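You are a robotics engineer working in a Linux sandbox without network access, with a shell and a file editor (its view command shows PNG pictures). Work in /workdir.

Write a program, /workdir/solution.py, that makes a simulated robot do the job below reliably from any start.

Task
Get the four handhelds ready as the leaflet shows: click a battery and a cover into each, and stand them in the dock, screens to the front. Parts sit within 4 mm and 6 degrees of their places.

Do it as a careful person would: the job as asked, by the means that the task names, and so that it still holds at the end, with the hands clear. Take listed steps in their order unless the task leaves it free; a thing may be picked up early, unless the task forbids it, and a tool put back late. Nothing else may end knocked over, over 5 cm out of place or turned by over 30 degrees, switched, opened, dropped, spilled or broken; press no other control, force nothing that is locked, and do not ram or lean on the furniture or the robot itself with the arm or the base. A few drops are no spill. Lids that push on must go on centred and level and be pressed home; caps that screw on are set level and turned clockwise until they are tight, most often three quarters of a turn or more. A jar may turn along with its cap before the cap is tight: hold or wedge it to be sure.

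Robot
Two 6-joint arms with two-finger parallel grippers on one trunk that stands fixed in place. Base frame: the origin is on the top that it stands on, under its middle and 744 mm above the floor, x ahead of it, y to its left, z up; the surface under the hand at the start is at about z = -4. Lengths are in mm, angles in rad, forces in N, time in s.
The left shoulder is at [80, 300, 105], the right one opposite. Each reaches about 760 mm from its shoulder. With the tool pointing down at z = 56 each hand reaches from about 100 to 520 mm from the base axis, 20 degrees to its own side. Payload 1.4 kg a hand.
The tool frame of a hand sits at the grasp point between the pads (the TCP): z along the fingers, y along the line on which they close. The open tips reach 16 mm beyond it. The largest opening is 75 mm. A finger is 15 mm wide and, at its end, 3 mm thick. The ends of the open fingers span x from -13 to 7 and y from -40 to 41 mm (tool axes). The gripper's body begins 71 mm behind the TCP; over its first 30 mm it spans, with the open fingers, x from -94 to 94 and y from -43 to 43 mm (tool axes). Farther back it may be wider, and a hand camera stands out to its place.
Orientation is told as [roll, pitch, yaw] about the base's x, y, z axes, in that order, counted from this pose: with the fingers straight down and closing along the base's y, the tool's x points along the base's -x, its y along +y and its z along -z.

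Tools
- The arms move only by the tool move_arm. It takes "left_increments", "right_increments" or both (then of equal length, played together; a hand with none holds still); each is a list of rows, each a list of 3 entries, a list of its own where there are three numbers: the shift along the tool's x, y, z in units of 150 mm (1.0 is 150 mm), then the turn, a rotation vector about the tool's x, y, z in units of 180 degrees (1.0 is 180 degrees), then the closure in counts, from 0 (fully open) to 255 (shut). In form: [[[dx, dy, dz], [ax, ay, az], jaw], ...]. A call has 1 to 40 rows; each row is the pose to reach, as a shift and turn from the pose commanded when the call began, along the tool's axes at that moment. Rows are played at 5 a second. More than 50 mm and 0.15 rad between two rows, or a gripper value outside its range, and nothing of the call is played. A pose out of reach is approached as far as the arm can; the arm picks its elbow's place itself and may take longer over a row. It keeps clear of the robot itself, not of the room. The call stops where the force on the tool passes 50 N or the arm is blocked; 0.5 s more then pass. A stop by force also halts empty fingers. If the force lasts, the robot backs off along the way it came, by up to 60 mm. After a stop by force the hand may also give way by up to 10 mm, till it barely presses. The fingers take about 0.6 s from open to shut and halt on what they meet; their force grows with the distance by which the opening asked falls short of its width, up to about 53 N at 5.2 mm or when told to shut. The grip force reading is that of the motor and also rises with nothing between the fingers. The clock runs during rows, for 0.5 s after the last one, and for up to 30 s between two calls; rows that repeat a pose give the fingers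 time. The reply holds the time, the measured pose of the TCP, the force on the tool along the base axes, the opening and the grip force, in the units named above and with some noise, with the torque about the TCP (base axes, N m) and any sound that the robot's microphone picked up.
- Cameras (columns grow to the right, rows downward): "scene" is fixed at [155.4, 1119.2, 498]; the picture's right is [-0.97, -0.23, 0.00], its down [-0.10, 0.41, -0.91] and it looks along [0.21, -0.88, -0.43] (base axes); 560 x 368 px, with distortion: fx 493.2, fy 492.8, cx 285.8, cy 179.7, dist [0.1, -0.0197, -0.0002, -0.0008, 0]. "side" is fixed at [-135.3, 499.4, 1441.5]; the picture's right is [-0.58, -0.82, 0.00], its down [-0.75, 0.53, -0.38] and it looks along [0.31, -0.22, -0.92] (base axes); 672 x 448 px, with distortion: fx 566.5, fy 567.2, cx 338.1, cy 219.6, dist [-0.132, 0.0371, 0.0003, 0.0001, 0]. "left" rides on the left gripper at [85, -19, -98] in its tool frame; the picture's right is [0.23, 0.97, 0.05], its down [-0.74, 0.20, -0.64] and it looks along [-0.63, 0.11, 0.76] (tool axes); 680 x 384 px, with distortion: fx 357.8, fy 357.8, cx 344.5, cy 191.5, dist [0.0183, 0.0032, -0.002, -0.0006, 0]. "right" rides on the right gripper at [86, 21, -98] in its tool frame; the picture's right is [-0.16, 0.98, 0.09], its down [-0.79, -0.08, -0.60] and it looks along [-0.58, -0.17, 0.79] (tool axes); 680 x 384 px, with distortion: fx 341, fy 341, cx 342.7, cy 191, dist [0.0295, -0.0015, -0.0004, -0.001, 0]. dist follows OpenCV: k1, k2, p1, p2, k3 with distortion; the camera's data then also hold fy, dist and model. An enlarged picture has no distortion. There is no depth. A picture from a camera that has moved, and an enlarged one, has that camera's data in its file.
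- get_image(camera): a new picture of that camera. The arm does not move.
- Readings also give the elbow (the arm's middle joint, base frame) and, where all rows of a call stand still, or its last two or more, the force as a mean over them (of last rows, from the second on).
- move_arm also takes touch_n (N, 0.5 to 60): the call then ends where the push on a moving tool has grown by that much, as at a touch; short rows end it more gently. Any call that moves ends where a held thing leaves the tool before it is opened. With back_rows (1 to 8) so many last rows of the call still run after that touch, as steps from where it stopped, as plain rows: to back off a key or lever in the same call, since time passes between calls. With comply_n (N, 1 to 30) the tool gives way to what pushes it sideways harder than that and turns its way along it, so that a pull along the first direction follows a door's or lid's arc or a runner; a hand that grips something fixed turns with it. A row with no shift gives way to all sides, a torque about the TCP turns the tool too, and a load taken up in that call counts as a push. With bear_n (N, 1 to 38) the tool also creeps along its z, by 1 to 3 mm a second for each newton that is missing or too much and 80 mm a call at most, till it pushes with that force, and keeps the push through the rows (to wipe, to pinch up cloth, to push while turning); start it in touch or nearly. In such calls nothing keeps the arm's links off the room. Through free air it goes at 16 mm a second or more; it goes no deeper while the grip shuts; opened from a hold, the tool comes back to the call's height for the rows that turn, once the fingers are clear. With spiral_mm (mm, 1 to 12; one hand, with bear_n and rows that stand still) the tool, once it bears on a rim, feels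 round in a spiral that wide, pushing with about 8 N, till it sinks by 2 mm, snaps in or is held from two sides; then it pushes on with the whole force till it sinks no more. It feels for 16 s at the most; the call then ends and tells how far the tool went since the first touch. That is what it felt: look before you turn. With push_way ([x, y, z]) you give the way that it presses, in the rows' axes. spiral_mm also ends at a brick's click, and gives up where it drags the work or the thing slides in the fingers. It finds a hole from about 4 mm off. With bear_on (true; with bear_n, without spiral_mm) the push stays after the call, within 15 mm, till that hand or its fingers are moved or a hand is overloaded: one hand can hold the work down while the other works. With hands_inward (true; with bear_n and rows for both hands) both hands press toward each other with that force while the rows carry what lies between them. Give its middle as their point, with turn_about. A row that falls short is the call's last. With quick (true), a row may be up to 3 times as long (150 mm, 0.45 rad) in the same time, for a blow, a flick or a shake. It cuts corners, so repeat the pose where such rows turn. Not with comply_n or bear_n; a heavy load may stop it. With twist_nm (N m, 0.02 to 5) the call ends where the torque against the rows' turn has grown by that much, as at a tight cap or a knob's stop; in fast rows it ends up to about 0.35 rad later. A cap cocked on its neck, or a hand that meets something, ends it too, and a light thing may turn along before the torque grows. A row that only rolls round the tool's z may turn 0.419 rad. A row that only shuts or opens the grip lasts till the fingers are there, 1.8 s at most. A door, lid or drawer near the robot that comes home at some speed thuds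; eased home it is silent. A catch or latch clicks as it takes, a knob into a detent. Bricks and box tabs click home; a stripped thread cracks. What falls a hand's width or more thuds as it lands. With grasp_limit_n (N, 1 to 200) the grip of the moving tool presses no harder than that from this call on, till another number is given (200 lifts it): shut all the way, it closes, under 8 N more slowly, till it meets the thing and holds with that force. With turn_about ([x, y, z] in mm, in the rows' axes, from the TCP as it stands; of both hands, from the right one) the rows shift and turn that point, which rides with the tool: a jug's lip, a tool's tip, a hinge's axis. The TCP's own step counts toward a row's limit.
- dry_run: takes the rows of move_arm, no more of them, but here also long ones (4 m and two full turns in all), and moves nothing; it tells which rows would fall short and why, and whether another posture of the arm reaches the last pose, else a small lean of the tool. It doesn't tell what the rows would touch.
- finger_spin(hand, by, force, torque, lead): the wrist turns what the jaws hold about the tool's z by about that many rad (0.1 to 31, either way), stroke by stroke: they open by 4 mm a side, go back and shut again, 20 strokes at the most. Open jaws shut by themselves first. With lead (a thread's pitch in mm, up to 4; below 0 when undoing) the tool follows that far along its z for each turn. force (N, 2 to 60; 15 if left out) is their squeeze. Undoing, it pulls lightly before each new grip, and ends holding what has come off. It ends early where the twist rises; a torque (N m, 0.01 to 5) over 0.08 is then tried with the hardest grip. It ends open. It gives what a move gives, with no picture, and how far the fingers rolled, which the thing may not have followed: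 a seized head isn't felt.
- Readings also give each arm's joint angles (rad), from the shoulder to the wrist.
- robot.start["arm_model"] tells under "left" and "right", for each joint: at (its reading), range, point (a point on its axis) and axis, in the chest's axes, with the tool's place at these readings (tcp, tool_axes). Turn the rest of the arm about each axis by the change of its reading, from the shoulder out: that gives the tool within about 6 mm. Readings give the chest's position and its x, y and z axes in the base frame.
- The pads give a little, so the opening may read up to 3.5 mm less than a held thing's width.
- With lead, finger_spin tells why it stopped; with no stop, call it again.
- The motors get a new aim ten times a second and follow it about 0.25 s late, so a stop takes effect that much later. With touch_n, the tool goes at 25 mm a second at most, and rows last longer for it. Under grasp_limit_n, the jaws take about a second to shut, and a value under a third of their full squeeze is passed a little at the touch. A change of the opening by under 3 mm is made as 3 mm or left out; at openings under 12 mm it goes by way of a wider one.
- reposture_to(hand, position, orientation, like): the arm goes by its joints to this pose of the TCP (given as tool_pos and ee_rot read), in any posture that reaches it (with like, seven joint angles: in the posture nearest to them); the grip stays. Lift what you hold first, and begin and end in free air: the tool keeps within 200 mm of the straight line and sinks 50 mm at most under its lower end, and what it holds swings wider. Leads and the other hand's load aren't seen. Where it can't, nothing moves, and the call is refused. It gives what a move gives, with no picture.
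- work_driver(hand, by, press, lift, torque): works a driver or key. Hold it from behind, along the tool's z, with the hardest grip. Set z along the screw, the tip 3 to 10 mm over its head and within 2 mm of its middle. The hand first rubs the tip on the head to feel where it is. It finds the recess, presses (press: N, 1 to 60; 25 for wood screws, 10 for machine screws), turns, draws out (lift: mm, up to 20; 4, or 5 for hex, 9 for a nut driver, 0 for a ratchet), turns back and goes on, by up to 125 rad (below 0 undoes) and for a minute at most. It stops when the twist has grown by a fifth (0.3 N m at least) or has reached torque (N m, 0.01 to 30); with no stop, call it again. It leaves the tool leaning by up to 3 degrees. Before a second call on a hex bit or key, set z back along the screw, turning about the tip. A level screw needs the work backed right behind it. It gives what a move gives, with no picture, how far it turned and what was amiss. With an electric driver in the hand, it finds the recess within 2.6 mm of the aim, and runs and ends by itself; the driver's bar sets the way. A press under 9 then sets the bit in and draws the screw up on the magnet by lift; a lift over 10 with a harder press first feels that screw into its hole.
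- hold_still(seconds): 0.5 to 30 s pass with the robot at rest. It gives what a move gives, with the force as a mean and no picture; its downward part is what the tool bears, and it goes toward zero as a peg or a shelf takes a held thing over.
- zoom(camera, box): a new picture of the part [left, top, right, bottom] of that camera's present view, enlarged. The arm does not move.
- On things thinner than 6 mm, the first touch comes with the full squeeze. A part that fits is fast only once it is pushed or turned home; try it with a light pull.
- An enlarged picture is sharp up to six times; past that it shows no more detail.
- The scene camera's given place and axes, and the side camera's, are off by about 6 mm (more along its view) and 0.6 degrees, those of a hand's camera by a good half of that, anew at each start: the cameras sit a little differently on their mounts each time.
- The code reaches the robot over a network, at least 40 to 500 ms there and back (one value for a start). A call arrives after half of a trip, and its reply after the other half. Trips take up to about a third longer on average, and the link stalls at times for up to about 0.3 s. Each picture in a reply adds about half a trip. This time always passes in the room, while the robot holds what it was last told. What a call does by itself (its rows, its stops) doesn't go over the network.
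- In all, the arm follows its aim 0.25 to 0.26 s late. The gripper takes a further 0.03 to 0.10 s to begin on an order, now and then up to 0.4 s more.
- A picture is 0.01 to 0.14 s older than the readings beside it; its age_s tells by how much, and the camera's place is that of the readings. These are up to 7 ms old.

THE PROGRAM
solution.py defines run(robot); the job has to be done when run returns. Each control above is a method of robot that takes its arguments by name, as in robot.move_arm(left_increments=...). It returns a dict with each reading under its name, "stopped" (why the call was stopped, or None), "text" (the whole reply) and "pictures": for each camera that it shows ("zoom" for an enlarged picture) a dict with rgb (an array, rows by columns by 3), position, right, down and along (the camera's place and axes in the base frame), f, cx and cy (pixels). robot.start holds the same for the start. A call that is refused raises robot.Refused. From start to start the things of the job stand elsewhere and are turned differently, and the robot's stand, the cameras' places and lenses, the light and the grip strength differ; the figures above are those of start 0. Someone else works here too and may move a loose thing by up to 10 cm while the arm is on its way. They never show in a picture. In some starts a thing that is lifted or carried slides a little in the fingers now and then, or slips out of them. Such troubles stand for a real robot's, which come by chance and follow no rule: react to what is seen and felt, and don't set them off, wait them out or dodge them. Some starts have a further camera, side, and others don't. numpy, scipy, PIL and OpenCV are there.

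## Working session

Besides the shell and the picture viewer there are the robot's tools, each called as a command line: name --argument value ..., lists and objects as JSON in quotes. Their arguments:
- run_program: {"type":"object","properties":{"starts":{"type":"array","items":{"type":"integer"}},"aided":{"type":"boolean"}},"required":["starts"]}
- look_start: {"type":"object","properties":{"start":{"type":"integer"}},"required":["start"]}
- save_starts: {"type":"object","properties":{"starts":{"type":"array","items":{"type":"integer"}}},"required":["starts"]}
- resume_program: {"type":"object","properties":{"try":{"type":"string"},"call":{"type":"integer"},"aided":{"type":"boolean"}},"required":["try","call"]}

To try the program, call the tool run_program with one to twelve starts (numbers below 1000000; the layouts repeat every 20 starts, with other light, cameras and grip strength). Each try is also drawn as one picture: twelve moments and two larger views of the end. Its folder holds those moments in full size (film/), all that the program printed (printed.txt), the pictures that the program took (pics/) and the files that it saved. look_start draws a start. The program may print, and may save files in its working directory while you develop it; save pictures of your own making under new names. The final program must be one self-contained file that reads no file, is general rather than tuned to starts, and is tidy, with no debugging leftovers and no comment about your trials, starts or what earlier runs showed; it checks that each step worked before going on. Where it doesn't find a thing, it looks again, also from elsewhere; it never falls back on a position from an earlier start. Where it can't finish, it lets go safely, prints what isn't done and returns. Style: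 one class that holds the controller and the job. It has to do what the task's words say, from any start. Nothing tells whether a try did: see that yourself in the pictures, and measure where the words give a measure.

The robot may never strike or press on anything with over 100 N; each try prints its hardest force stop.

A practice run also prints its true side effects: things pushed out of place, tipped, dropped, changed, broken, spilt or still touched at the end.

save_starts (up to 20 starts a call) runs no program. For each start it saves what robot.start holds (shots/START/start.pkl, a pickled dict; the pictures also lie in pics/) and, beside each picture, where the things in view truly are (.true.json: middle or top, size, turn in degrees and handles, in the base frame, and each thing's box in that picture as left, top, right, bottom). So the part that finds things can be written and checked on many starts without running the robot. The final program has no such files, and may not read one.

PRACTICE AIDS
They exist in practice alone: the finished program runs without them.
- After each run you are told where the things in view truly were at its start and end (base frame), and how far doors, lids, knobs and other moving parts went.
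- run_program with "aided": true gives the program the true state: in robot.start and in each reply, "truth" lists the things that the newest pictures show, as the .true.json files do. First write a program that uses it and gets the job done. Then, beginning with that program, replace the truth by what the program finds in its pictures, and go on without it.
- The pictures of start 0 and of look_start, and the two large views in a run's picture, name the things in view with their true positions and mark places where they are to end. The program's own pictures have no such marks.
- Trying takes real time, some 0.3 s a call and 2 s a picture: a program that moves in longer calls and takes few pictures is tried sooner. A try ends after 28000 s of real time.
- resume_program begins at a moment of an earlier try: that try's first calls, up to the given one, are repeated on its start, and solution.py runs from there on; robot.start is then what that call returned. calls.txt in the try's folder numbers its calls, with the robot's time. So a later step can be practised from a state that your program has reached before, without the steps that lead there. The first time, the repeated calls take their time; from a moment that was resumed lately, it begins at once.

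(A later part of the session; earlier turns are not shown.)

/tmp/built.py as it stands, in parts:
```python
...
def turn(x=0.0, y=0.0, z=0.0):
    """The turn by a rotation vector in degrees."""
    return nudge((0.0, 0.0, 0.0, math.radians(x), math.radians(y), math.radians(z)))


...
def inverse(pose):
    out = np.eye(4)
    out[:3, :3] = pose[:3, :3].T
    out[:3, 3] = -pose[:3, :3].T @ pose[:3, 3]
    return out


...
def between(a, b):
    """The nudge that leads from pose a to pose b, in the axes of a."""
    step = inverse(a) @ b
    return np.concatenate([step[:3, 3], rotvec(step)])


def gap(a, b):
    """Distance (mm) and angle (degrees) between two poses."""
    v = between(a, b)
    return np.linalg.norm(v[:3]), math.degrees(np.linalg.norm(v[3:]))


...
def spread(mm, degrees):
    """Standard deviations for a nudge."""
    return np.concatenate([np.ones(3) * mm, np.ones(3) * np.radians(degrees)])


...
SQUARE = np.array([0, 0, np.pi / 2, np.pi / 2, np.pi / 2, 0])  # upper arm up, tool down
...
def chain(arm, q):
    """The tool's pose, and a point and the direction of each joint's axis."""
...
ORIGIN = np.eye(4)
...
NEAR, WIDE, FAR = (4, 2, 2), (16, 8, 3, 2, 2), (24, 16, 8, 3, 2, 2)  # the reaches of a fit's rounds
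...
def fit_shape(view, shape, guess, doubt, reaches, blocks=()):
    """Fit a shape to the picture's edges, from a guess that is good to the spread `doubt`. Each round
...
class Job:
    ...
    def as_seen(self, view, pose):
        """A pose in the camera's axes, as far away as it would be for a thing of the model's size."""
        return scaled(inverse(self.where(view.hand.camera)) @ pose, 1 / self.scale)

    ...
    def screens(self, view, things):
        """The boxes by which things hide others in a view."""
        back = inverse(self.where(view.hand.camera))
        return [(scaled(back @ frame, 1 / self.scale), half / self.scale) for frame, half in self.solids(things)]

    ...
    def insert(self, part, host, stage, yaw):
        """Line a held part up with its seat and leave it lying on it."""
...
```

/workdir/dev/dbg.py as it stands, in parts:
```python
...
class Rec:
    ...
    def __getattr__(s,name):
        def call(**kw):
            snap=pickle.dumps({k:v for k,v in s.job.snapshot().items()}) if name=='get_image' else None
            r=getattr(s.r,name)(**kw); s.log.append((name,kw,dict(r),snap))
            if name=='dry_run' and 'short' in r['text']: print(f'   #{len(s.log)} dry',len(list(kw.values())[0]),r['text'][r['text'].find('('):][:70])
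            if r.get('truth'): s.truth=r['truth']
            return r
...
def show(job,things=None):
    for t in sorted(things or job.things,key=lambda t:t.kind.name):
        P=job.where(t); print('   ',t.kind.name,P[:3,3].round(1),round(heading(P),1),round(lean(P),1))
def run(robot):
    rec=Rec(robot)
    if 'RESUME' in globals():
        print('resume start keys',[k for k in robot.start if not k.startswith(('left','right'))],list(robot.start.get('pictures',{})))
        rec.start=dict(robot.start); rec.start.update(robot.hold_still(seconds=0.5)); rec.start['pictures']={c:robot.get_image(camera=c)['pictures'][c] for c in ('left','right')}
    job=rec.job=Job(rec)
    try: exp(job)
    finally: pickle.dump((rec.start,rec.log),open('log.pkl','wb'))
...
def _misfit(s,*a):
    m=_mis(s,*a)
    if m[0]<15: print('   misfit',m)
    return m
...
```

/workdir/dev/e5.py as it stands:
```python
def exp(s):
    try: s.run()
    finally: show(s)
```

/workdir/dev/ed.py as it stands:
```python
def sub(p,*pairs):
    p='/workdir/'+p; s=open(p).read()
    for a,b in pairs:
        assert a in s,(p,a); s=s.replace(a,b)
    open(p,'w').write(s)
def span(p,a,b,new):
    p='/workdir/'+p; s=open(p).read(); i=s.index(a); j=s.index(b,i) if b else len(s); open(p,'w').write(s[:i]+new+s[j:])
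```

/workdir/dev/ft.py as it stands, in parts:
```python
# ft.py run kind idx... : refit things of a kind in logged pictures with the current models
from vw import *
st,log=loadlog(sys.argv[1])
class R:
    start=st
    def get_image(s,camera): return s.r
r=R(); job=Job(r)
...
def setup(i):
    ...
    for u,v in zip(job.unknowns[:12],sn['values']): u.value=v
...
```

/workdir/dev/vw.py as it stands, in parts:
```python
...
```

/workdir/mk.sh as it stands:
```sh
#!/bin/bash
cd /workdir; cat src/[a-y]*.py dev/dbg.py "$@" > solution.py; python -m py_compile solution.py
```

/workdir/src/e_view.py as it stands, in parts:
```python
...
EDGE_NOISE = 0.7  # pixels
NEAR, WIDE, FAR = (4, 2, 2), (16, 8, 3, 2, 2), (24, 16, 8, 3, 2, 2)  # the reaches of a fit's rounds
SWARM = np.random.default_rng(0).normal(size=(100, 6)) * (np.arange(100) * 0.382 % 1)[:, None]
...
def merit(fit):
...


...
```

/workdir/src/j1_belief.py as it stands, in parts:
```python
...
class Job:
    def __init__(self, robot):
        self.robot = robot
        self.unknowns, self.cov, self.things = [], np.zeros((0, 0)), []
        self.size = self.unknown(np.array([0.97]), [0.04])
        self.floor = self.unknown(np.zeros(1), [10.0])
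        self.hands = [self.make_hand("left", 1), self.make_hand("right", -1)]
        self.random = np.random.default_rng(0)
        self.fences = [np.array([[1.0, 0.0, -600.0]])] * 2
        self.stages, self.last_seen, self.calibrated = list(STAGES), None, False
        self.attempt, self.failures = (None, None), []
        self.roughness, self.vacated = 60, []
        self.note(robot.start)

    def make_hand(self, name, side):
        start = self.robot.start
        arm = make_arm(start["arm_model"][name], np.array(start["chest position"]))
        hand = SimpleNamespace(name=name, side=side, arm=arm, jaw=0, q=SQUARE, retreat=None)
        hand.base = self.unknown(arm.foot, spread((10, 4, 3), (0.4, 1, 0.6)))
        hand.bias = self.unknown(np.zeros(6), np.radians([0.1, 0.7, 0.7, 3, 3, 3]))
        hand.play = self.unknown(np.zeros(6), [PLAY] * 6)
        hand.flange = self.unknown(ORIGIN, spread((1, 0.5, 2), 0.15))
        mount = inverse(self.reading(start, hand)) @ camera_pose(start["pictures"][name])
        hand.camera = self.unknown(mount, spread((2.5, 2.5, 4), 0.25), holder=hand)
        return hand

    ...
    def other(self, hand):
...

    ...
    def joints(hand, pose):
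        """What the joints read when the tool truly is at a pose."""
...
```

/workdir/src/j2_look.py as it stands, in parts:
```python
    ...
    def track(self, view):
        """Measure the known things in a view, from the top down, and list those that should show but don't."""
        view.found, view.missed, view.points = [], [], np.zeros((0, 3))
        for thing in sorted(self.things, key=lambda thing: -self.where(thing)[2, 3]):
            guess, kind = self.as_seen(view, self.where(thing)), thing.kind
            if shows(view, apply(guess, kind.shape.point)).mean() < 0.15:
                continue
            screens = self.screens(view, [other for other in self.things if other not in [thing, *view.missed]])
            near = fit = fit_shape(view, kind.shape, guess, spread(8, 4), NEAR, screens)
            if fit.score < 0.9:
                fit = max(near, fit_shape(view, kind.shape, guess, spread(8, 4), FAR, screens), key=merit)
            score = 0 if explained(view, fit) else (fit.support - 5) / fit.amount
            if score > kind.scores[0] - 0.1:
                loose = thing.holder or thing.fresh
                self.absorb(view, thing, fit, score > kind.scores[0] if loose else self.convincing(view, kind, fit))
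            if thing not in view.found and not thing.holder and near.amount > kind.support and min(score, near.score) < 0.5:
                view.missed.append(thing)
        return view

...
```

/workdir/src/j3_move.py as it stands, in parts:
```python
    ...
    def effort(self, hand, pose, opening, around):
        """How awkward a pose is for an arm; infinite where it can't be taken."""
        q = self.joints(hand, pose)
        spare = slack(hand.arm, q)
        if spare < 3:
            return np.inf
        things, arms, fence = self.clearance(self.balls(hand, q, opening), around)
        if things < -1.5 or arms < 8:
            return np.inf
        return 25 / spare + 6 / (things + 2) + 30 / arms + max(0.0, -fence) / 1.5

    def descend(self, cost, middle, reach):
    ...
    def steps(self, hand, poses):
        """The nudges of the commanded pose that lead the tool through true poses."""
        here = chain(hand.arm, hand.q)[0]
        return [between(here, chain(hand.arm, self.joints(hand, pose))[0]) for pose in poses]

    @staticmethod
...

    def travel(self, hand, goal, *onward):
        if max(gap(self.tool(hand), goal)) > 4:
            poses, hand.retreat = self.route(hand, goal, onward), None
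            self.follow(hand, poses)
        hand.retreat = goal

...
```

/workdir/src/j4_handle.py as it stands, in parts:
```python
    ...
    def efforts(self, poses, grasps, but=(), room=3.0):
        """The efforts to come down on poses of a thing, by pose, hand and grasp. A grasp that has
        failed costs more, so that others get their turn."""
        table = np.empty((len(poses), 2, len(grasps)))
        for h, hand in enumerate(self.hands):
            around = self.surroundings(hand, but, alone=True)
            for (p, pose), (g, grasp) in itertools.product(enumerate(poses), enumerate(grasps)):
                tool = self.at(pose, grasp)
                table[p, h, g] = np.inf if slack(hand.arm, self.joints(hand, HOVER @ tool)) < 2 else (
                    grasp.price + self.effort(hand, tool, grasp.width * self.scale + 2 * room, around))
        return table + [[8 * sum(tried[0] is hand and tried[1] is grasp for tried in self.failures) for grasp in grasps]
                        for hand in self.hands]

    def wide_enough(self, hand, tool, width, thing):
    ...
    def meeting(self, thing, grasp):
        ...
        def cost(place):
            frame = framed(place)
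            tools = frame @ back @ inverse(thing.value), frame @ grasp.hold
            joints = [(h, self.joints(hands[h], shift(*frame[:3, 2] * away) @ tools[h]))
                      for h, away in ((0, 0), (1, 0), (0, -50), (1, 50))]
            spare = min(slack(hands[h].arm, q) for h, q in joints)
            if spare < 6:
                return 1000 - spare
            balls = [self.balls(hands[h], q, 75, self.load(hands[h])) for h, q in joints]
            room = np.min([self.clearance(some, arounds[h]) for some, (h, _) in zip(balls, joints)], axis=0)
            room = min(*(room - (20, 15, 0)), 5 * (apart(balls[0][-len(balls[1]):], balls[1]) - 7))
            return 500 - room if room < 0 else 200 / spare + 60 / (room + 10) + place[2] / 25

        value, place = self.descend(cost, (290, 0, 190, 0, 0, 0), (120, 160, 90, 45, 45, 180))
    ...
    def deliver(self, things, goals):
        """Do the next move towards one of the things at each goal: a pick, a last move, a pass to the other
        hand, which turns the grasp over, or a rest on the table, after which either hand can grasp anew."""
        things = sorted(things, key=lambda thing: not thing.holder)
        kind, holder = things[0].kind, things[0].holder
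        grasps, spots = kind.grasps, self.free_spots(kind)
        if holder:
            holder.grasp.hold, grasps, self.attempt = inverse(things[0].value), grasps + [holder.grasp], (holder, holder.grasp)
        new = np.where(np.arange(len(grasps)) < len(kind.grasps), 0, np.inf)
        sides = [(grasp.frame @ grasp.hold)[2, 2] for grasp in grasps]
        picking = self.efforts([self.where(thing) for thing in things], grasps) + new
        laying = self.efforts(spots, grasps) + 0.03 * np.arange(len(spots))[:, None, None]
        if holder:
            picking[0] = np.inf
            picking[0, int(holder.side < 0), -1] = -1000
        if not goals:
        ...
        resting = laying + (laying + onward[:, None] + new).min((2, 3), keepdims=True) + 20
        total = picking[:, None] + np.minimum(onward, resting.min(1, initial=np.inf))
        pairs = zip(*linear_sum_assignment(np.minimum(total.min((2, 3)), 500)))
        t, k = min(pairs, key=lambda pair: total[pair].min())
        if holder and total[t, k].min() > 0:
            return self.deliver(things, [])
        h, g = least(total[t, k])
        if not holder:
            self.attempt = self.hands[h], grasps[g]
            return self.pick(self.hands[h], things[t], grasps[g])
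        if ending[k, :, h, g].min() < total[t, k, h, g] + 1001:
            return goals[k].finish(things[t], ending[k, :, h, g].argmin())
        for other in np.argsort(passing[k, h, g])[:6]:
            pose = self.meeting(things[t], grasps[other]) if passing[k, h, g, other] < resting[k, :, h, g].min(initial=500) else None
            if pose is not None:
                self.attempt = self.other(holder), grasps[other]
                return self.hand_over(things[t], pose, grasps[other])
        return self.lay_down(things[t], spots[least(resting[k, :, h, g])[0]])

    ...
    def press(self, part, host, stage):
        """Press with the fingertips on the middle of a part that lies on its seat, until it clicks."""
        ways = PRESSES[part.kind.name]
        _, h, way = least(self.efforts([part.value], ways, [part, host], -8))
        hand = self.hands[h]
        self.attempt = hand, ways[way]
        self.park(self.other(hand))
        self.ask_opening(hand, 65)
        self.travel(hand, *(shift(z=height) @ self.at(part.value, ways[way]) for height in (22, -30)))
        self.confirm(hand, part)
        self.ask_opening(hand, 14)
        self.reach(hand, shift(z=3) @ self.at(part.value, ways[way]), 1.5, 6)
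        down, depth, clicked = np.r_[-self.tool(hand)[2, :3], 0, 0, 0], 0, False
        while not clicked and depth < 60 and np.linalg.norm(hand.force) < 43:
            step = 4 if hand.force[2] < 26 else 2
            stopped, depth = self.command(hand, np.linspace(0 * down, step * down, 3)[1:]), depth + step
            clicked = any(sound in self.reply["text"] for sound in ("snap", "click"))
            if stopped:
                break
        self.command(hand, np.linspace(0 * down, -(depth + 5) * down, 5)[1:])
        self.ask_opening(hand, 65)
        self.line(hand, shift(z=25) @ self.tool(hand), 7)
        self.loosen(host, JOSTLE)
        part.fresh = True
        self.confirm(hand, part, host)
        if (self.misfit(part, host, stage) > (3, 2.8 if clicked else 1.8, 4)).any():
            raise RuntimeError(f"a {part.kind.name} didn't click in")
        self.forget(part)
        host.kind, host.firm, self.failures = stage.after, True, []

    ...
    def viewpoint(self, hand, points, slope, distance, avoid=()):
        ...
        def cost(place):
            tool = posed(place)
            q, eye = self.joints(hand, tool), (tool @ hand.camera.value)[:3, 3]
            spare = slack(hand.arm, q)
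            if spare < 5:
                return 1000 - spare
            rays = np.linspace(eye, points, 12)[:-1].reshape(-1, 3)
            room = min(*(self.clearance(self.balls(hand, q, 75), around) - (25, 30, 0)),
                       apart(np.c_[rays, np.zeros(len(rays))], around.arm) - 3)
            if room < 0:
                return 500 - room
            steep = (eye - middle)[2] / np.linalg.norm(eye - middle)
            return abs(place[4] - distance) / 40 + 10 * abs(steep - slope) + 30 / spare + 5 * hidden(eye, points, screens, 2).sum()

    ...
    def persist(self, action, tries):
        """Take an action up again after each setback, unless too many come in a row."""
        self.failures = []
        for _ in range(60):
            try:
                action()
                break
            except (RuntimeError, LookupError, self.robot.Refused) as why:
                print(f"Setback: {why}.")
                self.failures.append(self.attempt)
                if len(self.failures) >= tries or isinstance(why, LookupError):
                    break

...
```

```bash
cd /workdir/dev && export OMP_NUM_THREADS=1 OPENBLAS_NUM_THREADS=1 && cat ../runs/019_start*/printed.txt | grep " dry " | sed 's/.*row [0-9]*: //; s/;.*//' | sort | uniq -c; python - <<'E'
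from ed import *
sub('src/j3_move.py',
("""        \"\"\"The nudges of the commanded pose that lead the tool through true poses.\"\"\"
        here = chain(hand.arm, hand.q)[0]
        return [between(here, chain(hand.arm, self.joints(hand, pose))[0]) for pose in poses]
""","""        \"\"\"The nudges of the commanded pose that lead the tool through true poses; turns go on past half a circle.\"\"\"
        here = chain(hand.arm, hand.q)[0]
        steps = [between(here, chain(hand.arm, self.joints(hand, pose))[0]) for pose in poses]
        for last, step in zip(steps, steps[1:]):
            if np.linalg.norm(step[3:] - last[3:]) > np.pi:
                step[3:] *= 1 - 2 * np.pi / np.linalg.norm(step[3:])
        return steps
"""),
("""    def travel(self, hand, goal, *onward):
""","""    def travel(self, hand, goal, *onward):
        \"\"\"Take a free way to a goal from which the tool is to go on to further poses.\"\"\"
        hand.aim = (*onward, goal)[0]
"""),
("""+ 30 / arms + max(0.0, -fence) / 1.5
""","""+ 30 / arms + max(0.0, -fence) / 1.5 + self.misgiving(hand, pose)

    def misgiving(self, hand, pose):
        \"\"\"The extra effort of poses like those that a hand has just failed at, so that others get their turn.\"\"\"
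        return sum(25 * math.exp(-max(gap(pose, aims[hand.name])) / 25) for aims in self.failures)
"""))
sub('src/j1_belief.py',("""        self.attempt, self.failures = (None, None), []
        self.roughness, self.vacated = 60, []
""","""        self.roughness, self.vacated, self.failures = 60, [], []
"""),("q=SQUARE, retreat=None)","q=SQUARE, aim=ORIGIN, retreat=None)"))
sub('src/j4_handle.py',
("""by pose, hand and grasp. A grasp that has
        failed costs more, so that others get their turn.\"\"\"""","""by pose, hand and grasp.\"\"\""""),
("""        return table + [[8 * sum(tried[0] is hand and tried[1] is grasp for tried in self.failures) for grasp in grasps]
                        for hand in self.hands]
""","        return table\n"),
("""            return 500 - room if room < 0 else 200 / spare + 60 / (room + 10) + place[2] / 25
""","""            if room < 0:
                return 500 - room
            return 200 / spare + 60 / (room + 10) + place[2] / 25 + sum(map(self.misgiving, hands, tools))
"""),
("holder.grasp.hold, grasps, self.attempt = inverse(things[0].value), grasps + [holder.grasp], (holder, holder.grasp)","holder.grasp.hold, grasps = inverse(things[0].value), grasps + [holder.grasp]"),
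("            self.attempt = self.hands[h], grasps[g]\n",""),
("                self.attempt = self.other(holder), grasps[other]\n",""),
("        self.attempt = hand, ways[way]\n",""),
("for height in (22, -30))","for height in (22, 0, -30))"),
("self.failures.append(self.attempt)","self.failures.append({hand.name: hand.aim for hand in self.hands})"))
E
grep -n attempt ../src/*.py; python sim.py 3 6; for r in 15 6 9; do grep -v " dry \| F \[\|misfit\|no free way" ../runs/019_start$r/printed.txt | uniq -f1 | grep -v "PICK\|PRESS\|INSERT" | head -30; done
```

```text
     76 joint 4 at its end (1 is at the shoulder)
      8 joint 4, 6 at its end (1 is at the shoulder)
    428 joint 6 at its end (1 is at the shoulder)
     48 the arm would meet the robot's body
../src/j3_move.py:76:        for attempt in range(600):
../src/j3_move.py:77:            width = min(1.0, attempt / 150 + refusals / 4) * np.array([0.3, 70, 50, 0.3, 0.3, 0.3])
../src/j3_move.py:79:            shares = np.sort(self.random.uniform(size=(2, 6 if attempt > 200 else 1)), axis=0)
../src/j3_move.py:80:            poses = self.arc(hand, [a, *(a + (b - a) * shares + bend)[:2 * attempt], b])
3 ok docked 4 calls 242 t 513 cpu 23 relays 0 1 0 blind 0 overs 4 setbacks 0 leaf 38 73
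6 ok docked 4 calls 233 t 501 cpu 17 relays 0 0 0 blind 0 overs 4 setbacks 0 leaf 999 
#212 t229 LAY_DOWN batt[192, 339, 59] [118, 0, 8, -120]
#340 t229 LAY_DOWN batt[192, 339, 59] [106, 0, 8, -60]
Not done: 1 of the handhelds have no battery; 4 of the handhelds have no cover; 4 of the handhelds aren't in the dock.
    battery [106.1   1.7   8.3] -60.1 0.0
    cover [ 248.2 -317.8   10.4] 75.0 0.0
    cover [ 263.6 -229.6   10.4] 82.6 0.1
    cover [ 345.7 -220.2   10.5] 142.3 0.0
    cover [ 354.1 -300.5   10.4] 102.0 0.0
    dock [453.4  69.3   1.5] -71.8 0.1
    handheld with battery [232.1 175.4  15.8] 98.3 0.3
    handheld with battery [241.4  -7.7  15.5] 99.2 0.4
    handheld with battery [242.1 -86.   15.7] 92.1 0.5
    handheld without battery [234.1 101.4  15.7] 89.7 0.1
   #54 missed emptH[201, -55, 19]
   #165 slid [ 0.2 -0.1 -1.  -0.4  2.3 -0.2]
   #196 slid [-0.1  0.3 -3.  -2.8 -0.2  0.2]
#386 t325 LAY_DOWN cove[309, -252, 58] [304, -178, 12, 91]
Not done: 3 of the handhelds have no cover; 4 of the handhelds aren't in the dock.
    cover [ 201.9 -186.6   12.2] 104.7 0.0
    cover [ 304.5 -179.2   12.3] 91.2 0.0
    cover [ 205.3 -260.9   12.4] 101.1 0.0
    dock [398.9  51.4   2.8] -77.2 0.2
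    handheld with battery [202.8 199.4  17.6] 89.8 0.2
    handheld with battery [201.1 115.4  17.4] 89.7 0.3
    handheld with battery [201.3 -55.6  17.5] -87.2 0.3
    handheld with cover [200.9  29.8  17.2] 89.6 0.4
   #258 slid [ 1.7  3.   4.   2.7  1.  -0.7]
   #261 slid [ 0.9  2.   2.5  1.6  0.6 -0.4]
   #265 slid [-2.4 -5.4 -6.2 -4.  -1.3  0.9]
   #303 slid [ 0.9  1.9  1.7  1.   0.6 -0.5]
   #305 slid [-0.8 -2.  -1.8 -0.9 -0.6  0.5]
#330 t412 LAY_DOWN cove[388, -204, 55] [142, 0, 5, 180]
#379 t479 HAND_OVER coveH[316, -78, 60] [364, -36, 223, 23] g(90,-35,y36)
#390 t484 HAND_OVER coveH[362, -38, 217] [304, -143, 206, 7] g(90,-45,y36)
#409 t511 STAND coveH[306, -142, 200] 0
#442 t553 HAND_OVER coveH[284, 210, 54] [373, 78, 253, 106] g(90,-35,y36)
   #445 slid [-0.6  1.8 -1.3 -0.2  0.   4.6]
#453 t558 HAND_OVER coveH[374, 75, 251] [349, 98, 170, 174] g(90,-45,y36)
#471 t583 STAND coveH[345, 98, 168] 3
#500 t620 HAND_OVER coveH[296, 89, 59] [341, 100, 158, -177] g(90,-35,y48)
   #516 slid [ 0.2  0.9 -1.4  0.4  0.1  0.3]
   #517 slid [-0.6 -0.8  1.3 -0.2  0.2 -0.1]
#519 t650 STAND coveH[338, 100, 146] 2
#547 t690 HAND_OVER coveH[300, 11, 58] [298, -25, 165, 18] g(90,-35,y36)
#565 t715 STAND coveH[293, -23, 156] 1
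All four handhelds stand in the dock.
    dock [468.7  46.   -0.1] -87.5 0.1
    handheld with cover [487.3 -81.7  99.4] 93.0 102.8
    handheld with cover [483.5   4.1  99.6] 92.1 102.8
    handheld with cover [480.6  89.2  99.1] 91.7 103.3
    handheld with cover [476.3 174.3 100.1] 91.9 102.9
```

```bash
cd /workdir/dev && export OMP_NUM_THREADS=1 OPENBLAS_NUM_THREADS=1 && grep -B1 "robot's body" ../runs/019_start*/printed.txt | cut -c1-150 | awk 'NR<14 || !/dry/'; sed -n '/^#24[0-9] /,/^#33[0-9] /p' ../runs/019_start9/printed.txt | cut -c1-120; python vw.py 019_start9 258 261 265 303
```

```text
../runs/019_start15/printed.txt-#87 t123 PICK L batt[189, 339, 12] g(180,0,y0)
../runs/019_start15/printed.txt:   #88 dry 23 (row 22: the arm would meet the robot's body; short by 4.0 mm and 0.01
../runs/019_start15/printed.txt:   #89 dry 26 (row 26: the arm would meet the robot's body; short by 47.0 mm and 0.0
../runs/019_start15/printed.txt:   #90 dry 29 (row 28: the arm would meet the robot's body; short by 7.0 mm and 0.03
../runs/019_start15/printed.txt:   #91 dry 29 (row 28: the arm would meet the robot's body; short by 5.0 mm and 0.01
../runs/019_start15/printed.txt:   #92 dry 23 (row 23: the arm would meet the robot's body; short by 48.0 mm and 0.0
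../runs/019_start15/printed.txt:   #93 dry 20 (row 19: the arm would meet the robot's body; short by 6.0 mm and 0.01
../runs/019_start15/printed.txt:   #94 dry 26 (row 25: the arm would meet the robot's body; short by 4.0 mm and 0.01
../runs/019_start15/printed.txt:   #95 dry 20 (row 19: the arm would meet the robot's body; short by 3.0 mm and 0.01
--
../runs/019_start15/printed.txt-#129 t167 PICK L batt[190, 340, 12] g(180,0,y0)
../runs/019_start15/printed.txt:   #132 dry 21 (row 20: the arm would meet the robot's body; short by 4.0 mm and 0.07
../runs/019_start15/printed.txt:   #133 dry 26 (row 25: the arm would meet the robot's body; short by 5.0 mm and 0.05
--
../runs/019_start15/printed.txt-#170 t208 PICK L batt[190, 340, 12] g(180,0,y0)
--
../runs/019_start15/printed.txt-#179 t211 PICK L batt[190, 340, 12] g(180,-10,y0)
--
../runs/019_start15/printed.txt-#187 t211 PICK L batt[190, 340, 12] g(180,0,y0)
--
../runs/019_start15/printed.txt-#195 t211 PICK L batt[190, 340, 12] g(180,-10,y0)
#249 t318 INSERT cove[282, -311, 54] battH[316, -79, 14]  0
   #258 slid [ 1.7  3.   4.   2.7  1.  -0.7]
   #261 slid [ 0.9  2.   2.5  1.6  0.6 -0.4]
   #265 slid [-2.4 -5.4 -6.2 -4.  -1.3  0.9]
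   misfit [1.72 4.62 1.13]
   misfit [0.21 0.93 1.16]
#270 t337 PRESS cove[321, -78, 31] battH[321, -78, 14] 
   #276 r F [-0.2  0.2  7.1] z 52.3 op 14.4 heard: snap
   misfit [ 0.48 -0.4   1.25]
#279 t349 PICK R cove[382, -302, 9] g(-90,10,y5)
#288 t361 INSERT cove[382, -300, 55] battH[304, 90, 14]  1
   #303 slid [ 0.9  1.9  1.7  1.   0.6 -0.5]
   #305 slid [-0.8 -2.  -1.8 -0.9 -0.6  0.5]
   misfit [0.91 1.08 1.17]
   misfit [0.52 0.68 0.74]
#308 t381 PRESS cove[303, 89, 31] battH[303, 89, 14] 
   #315 l F [0.7 0.2 0.8] z 52.0 op 14.4 heard: snap
   misfit [ 0.25 -0.63  0.81]
#318 t396 PICK R cove[389, -203, 8] g(-90,0,y5)
#330 t412 LAY_DOWN cove[388, -204, 55] [142, 0, 5, 180]
```

View /workdir/dev/m1.png

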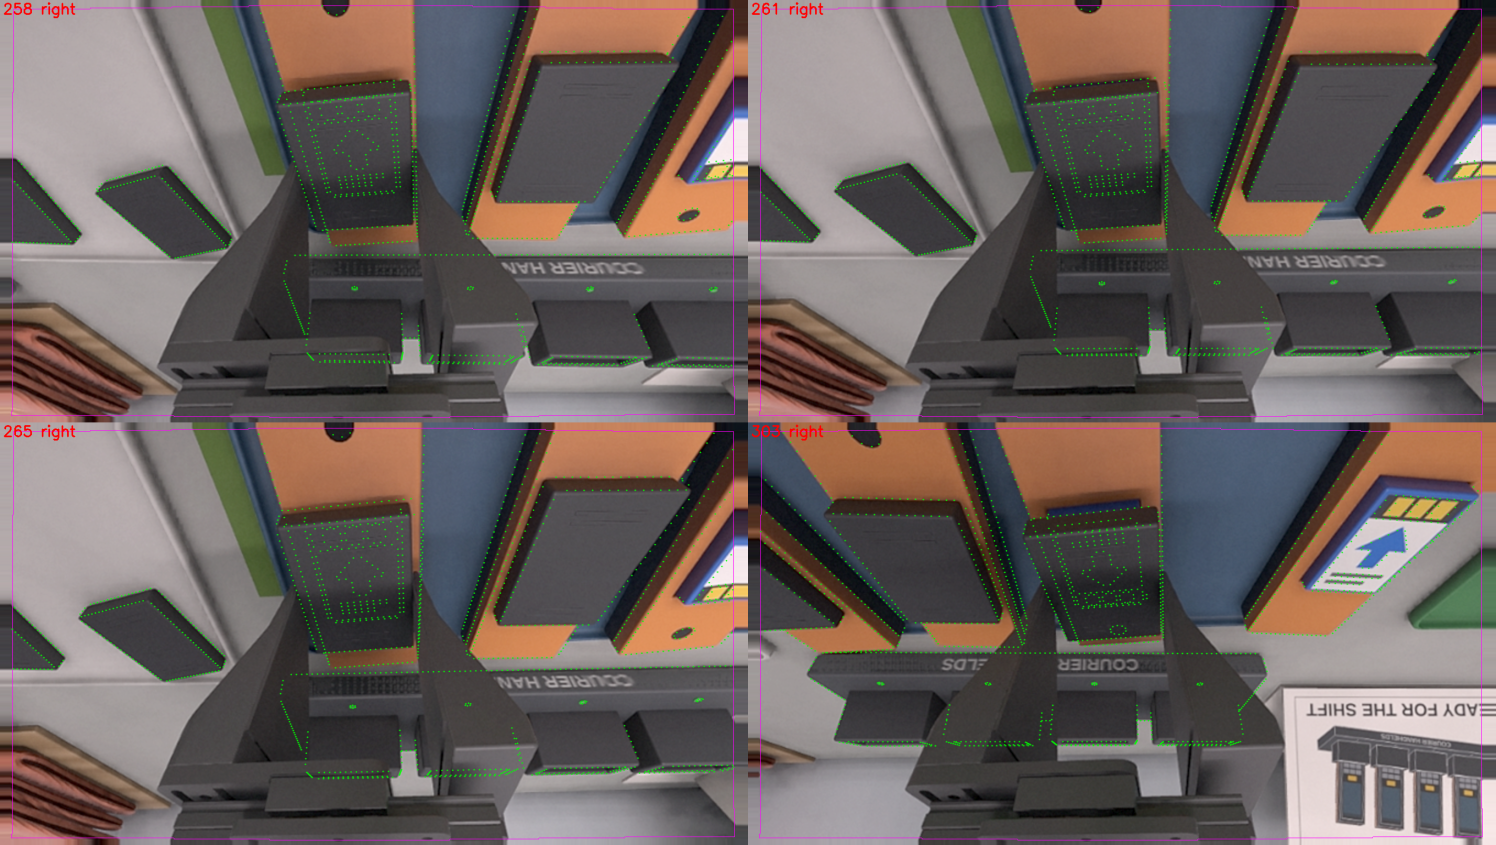

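```bash
cd /workdir/dev && export OMP_NUM_THREADS=1 OPENBLAS_NUM_THREADS=1 && cat > /tmp/t.py <<'E'
import sys; sys.path.insert(0,'/workdir/dev'); sys.argv=['','019_start9','cover']
from ft import *
for rng in (range(248,266),range(288,306)):
  rel=None
  for i in rng:
    if log[i][0]!='get_image': continue
    v=setup(i); t=[t for t in job.things if t.held][0]; g=job.as_seen(v,t.value)
    if rel is None: rel=g
    sc=job.screens(v,[o for o in job.things if o is not t])
    for d,R in ((spread(1,1),(2,2)),(spread(8,4),(2,2)),(spread(8,4),NEAR),(spread(8,4),FAR)):
        f=fit_shape(v,t.kind.shape,rel,d,R,sc); print(i+1,len(R),'%.2f %.0f'%(f.score,f.amount),(between(rel,f.pose)*[1,1,1,57,57,57]).round(1),end=' | ')
    print()
E
python /tmp/t.py; cat crop.py
```

```text
252 2 0.78 64 [-0.1 -0.  -0.1  0.1  0.   0.2] | 252 2 0.78 64 [-0.1 -0.  -0.1  0.1  0.   0.2] | 252 3 0.78 64 [-0.1 -0.  -0.1  0.1  0.   0.2] | 252 6 0.78 64 [-0.1 -0.  -0.1  0.1  0.   0.2] | 
256 2 0.97 64 [-0.2 -0.  -0.2  0.3  0.   0.3] | 256 2 0.97 64 [-0.2 -0.  -0.2  0.3 -0.   0.4] | 256 3 0.97 64 [-0.2 -0.  -0.2  0.3 -0.   0.4] | 256 6 0.97 64 [-0.2 -0.  -0.2  0.3 -0.   0.4] | 
258 2 0.86 64 [-0.1  0.1 -0.1  0.4  0.   0.3] | 258 2 0.86 64 [-0.1  0.1 -0.   0.4 -0.   0.4] | 258 3 0.86 64 [-0.1  0.1 -0.   0.5 -0.   0.4] | 258 6 0.91 65 [ 1.5  3.   3.9  2.9  1.  -0.4] | 
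261 2 0.86 64 [-0.2  0.1 -0.1  0.4  0.3  0.2] | 261 2 0.86 64 [-0.2  0.1 -0.1  0.4  0.4  0.2] | 261 3 0.86 64 [-0.2  0.1 -0.1  0.4  0.4  0.2] | 261 6 0.86 64 [-0.2  0.1 -0.1  0.4  0.4  0.1] | 
265 2 0.96 64 [-0.2  0.  -0.1  0.4  0.2  0.2] | 265 2 0.96 64 [-0.2  0.  -0.1  0.4  0.3  0.1] | 265 3 0.97 64 [-0.2  0.  -0.1  0.4  0.2  0.1] | 265 6 0.97 64 [-0.2  0.  -0.1  0.4  0.3  0.1] | 
291 2 0.85 64 [-0.2  0.  -0.6  0.1 -0.3  0.5] | 291 2 0.81 64 [-0.2 -0.1 -0.7  0.1 -0.4  0.5] | 291 3 0.81 64 [-0.2 -0.1 -0.7  0.1 -0.4  0.5] | 291 6 0.81 64 [-0.2 -0.  -0.7  0.1 -0.4  0.5] | 
293 2 0.99 63 [-0.1  0.1 -0.7  0.3 -0.1  0.3] | 293 2 0.99 63 [-0.1  0.  -0.7  0.2 -0.1  0.3] | 293 3 0.99 63 [-0.1  0.  -0.7  0.2 -0.1  0.3] | 293 6 0.99 63 [-0.1  0.  -0.7  0.2 -0.1  0.3] | 
297 2 0.89 64 [ 0.1  0.  -0.1 -0.6 -0.6  0.6] | 297 2 0.89 64 [ 0.1  0.  -0.1 -0.7 -0.7  0.7] | 297 3 0.96 63 [-0.1 -0.  -0.8  0.3 -0.1  0.2] | 297 6 0.96 63 [-0.1 -0.  -0.8  0.3 -0.1  0.2] | 
301 2 0.99 63 [-0.1 -0.  -0.8  0.2 -0.1  0.3] | 301 2 0.99 63 [-0.2 -0.  -0.8  0.2 -0.1  0.3] | 301 3 0.99 63 [-0.2 -0.  -0.8  0.2 -0.2  0.3] | 301 6 0.99 63 [-0.2 -0.  -0.8  0.2 -0.2  0.3] | 
303 2 0.99 63 [-0.2 -0.1 -0.8  0.2 -0.2  0.3] | 303 2 0.99 63 [-0.2 -0.2 -0.9  0.1 -0.2  0.3] | 303 3 0.96 64 [ 0.7  1.9  1.   1.2  0.4 -0.2] | 303 6 0.96 64 [ 0.7  1.9  1.   1.2  0.4 -0.2] | 
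305 2 0.97 63 [-0.1 -0.  -0.8  0.3 -0.2  0.3] | 305 2 0.98 63 [-0.1 -0.1 -0.8  0.3 -0.2  0.3] | 305 3 0.97 63 [-0.1 -0.1 -0.8  0.3 -0.2  0.3] | 305 6 0.97 63 [-0.1 -0.1 -0.8  0.3 -0.2  0.3] | 
# crop.py run x0 y0 x1 y1 k idx... : raw enlarged crops
from vw import *
st,log=loadlog(sys.argv[1]); x0,y0,x1,y1,k=map(int,sys.argv[2:7]); ims=[]
for i in sys.argv[7:]:
    n,kw,r,snap=log[int(i)-1]; v=make_view(r['pictures'][kw.get('camera') if n=='get_image' else 'zoom'])
    o=cv2.resize(np.clip(v.colour[...,:3],0,255).astype(np.uint8)[y0:y1,x0:x1,::-1],None,fx=k,fy=k,interpolation=cv2.INTER_CUBIC); ims.append((255*(o/255.)**.75).astype(np.uint8))
mont(ims,'/workdir/dev/m1.png',2 if len(ims)>1 else 1,1)
```

```bash
cd /workdir/dev && export OMP_NUM_THREADS=1 OPENBLAS_NUM_THREADS=1 && python - <<'E'
from ed import *
sub('src/j2_look.py',
("""            near = fit = fit_shape(view, kind.shape, guess, spread(8, 4), NEAR, screens)
            if fit.score < 0.9:
                fit = max(near, fit_shape(view, kind.shape, guess, spread(8, 4), FAR, screens), key=merit)
""","""            reaches = CLOSE if thing.holder is view.hand else NEAR
            near = fit = fit_shape(view, kind.shape, guess, spread(8, 4), reaches, screens)
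            if near.score < 0.9:
                far = fit_shape(view, kind.shape, guess, spread(8, 4), FAR, screens)
                fit = far if merit(far) > merit(near) * (1.1 if reaches is CLOSE else 1) else near
"""))
sub('src/e_view.py',("NEAR, WIDE, FAR = (4, 2, 2), (16, 8, 3, 2, 2), (24, 16, 8, 3, 2, 2)","CLOSE, NEAR, WIDE, FAR = (2, 2), (4, 2, 2), (16, 8, 3, 2, 2), (24, 16, 8, 3, 2, 2)"))
sub('dev/dbg.py',("if name=='dry_run' and 'short' in r['text']:","if name=='dry_run' and 'short' in r['text'] and 'short' not in s.log[-2][2]['text']:"),
("if m[0]<15: print","if m[0]<15 and (m[0]>1.3 or m[2]>2.5): print"))
open('/workdir/dev/e5.py','w').write('''def exp(s):
    import io
    out=io.StringIO()
    try:
        with contextlib.redirect_stdout(out):
            try: s.run()
            finally: show(s)
    finally:
        t=out.getvalue(); open('trace.txt','w').write(t)
        print('\\n'.join(l[:110] for l in t.split('\\n') if l.startswith(('Setback','Not done','All four','NOVIEW')) or 'heard' in l and 'snap' not in l)[-900:])
''')
E
cd .. && ./mk.sh dev/e5.py && echo ok
```

```text
ok
```

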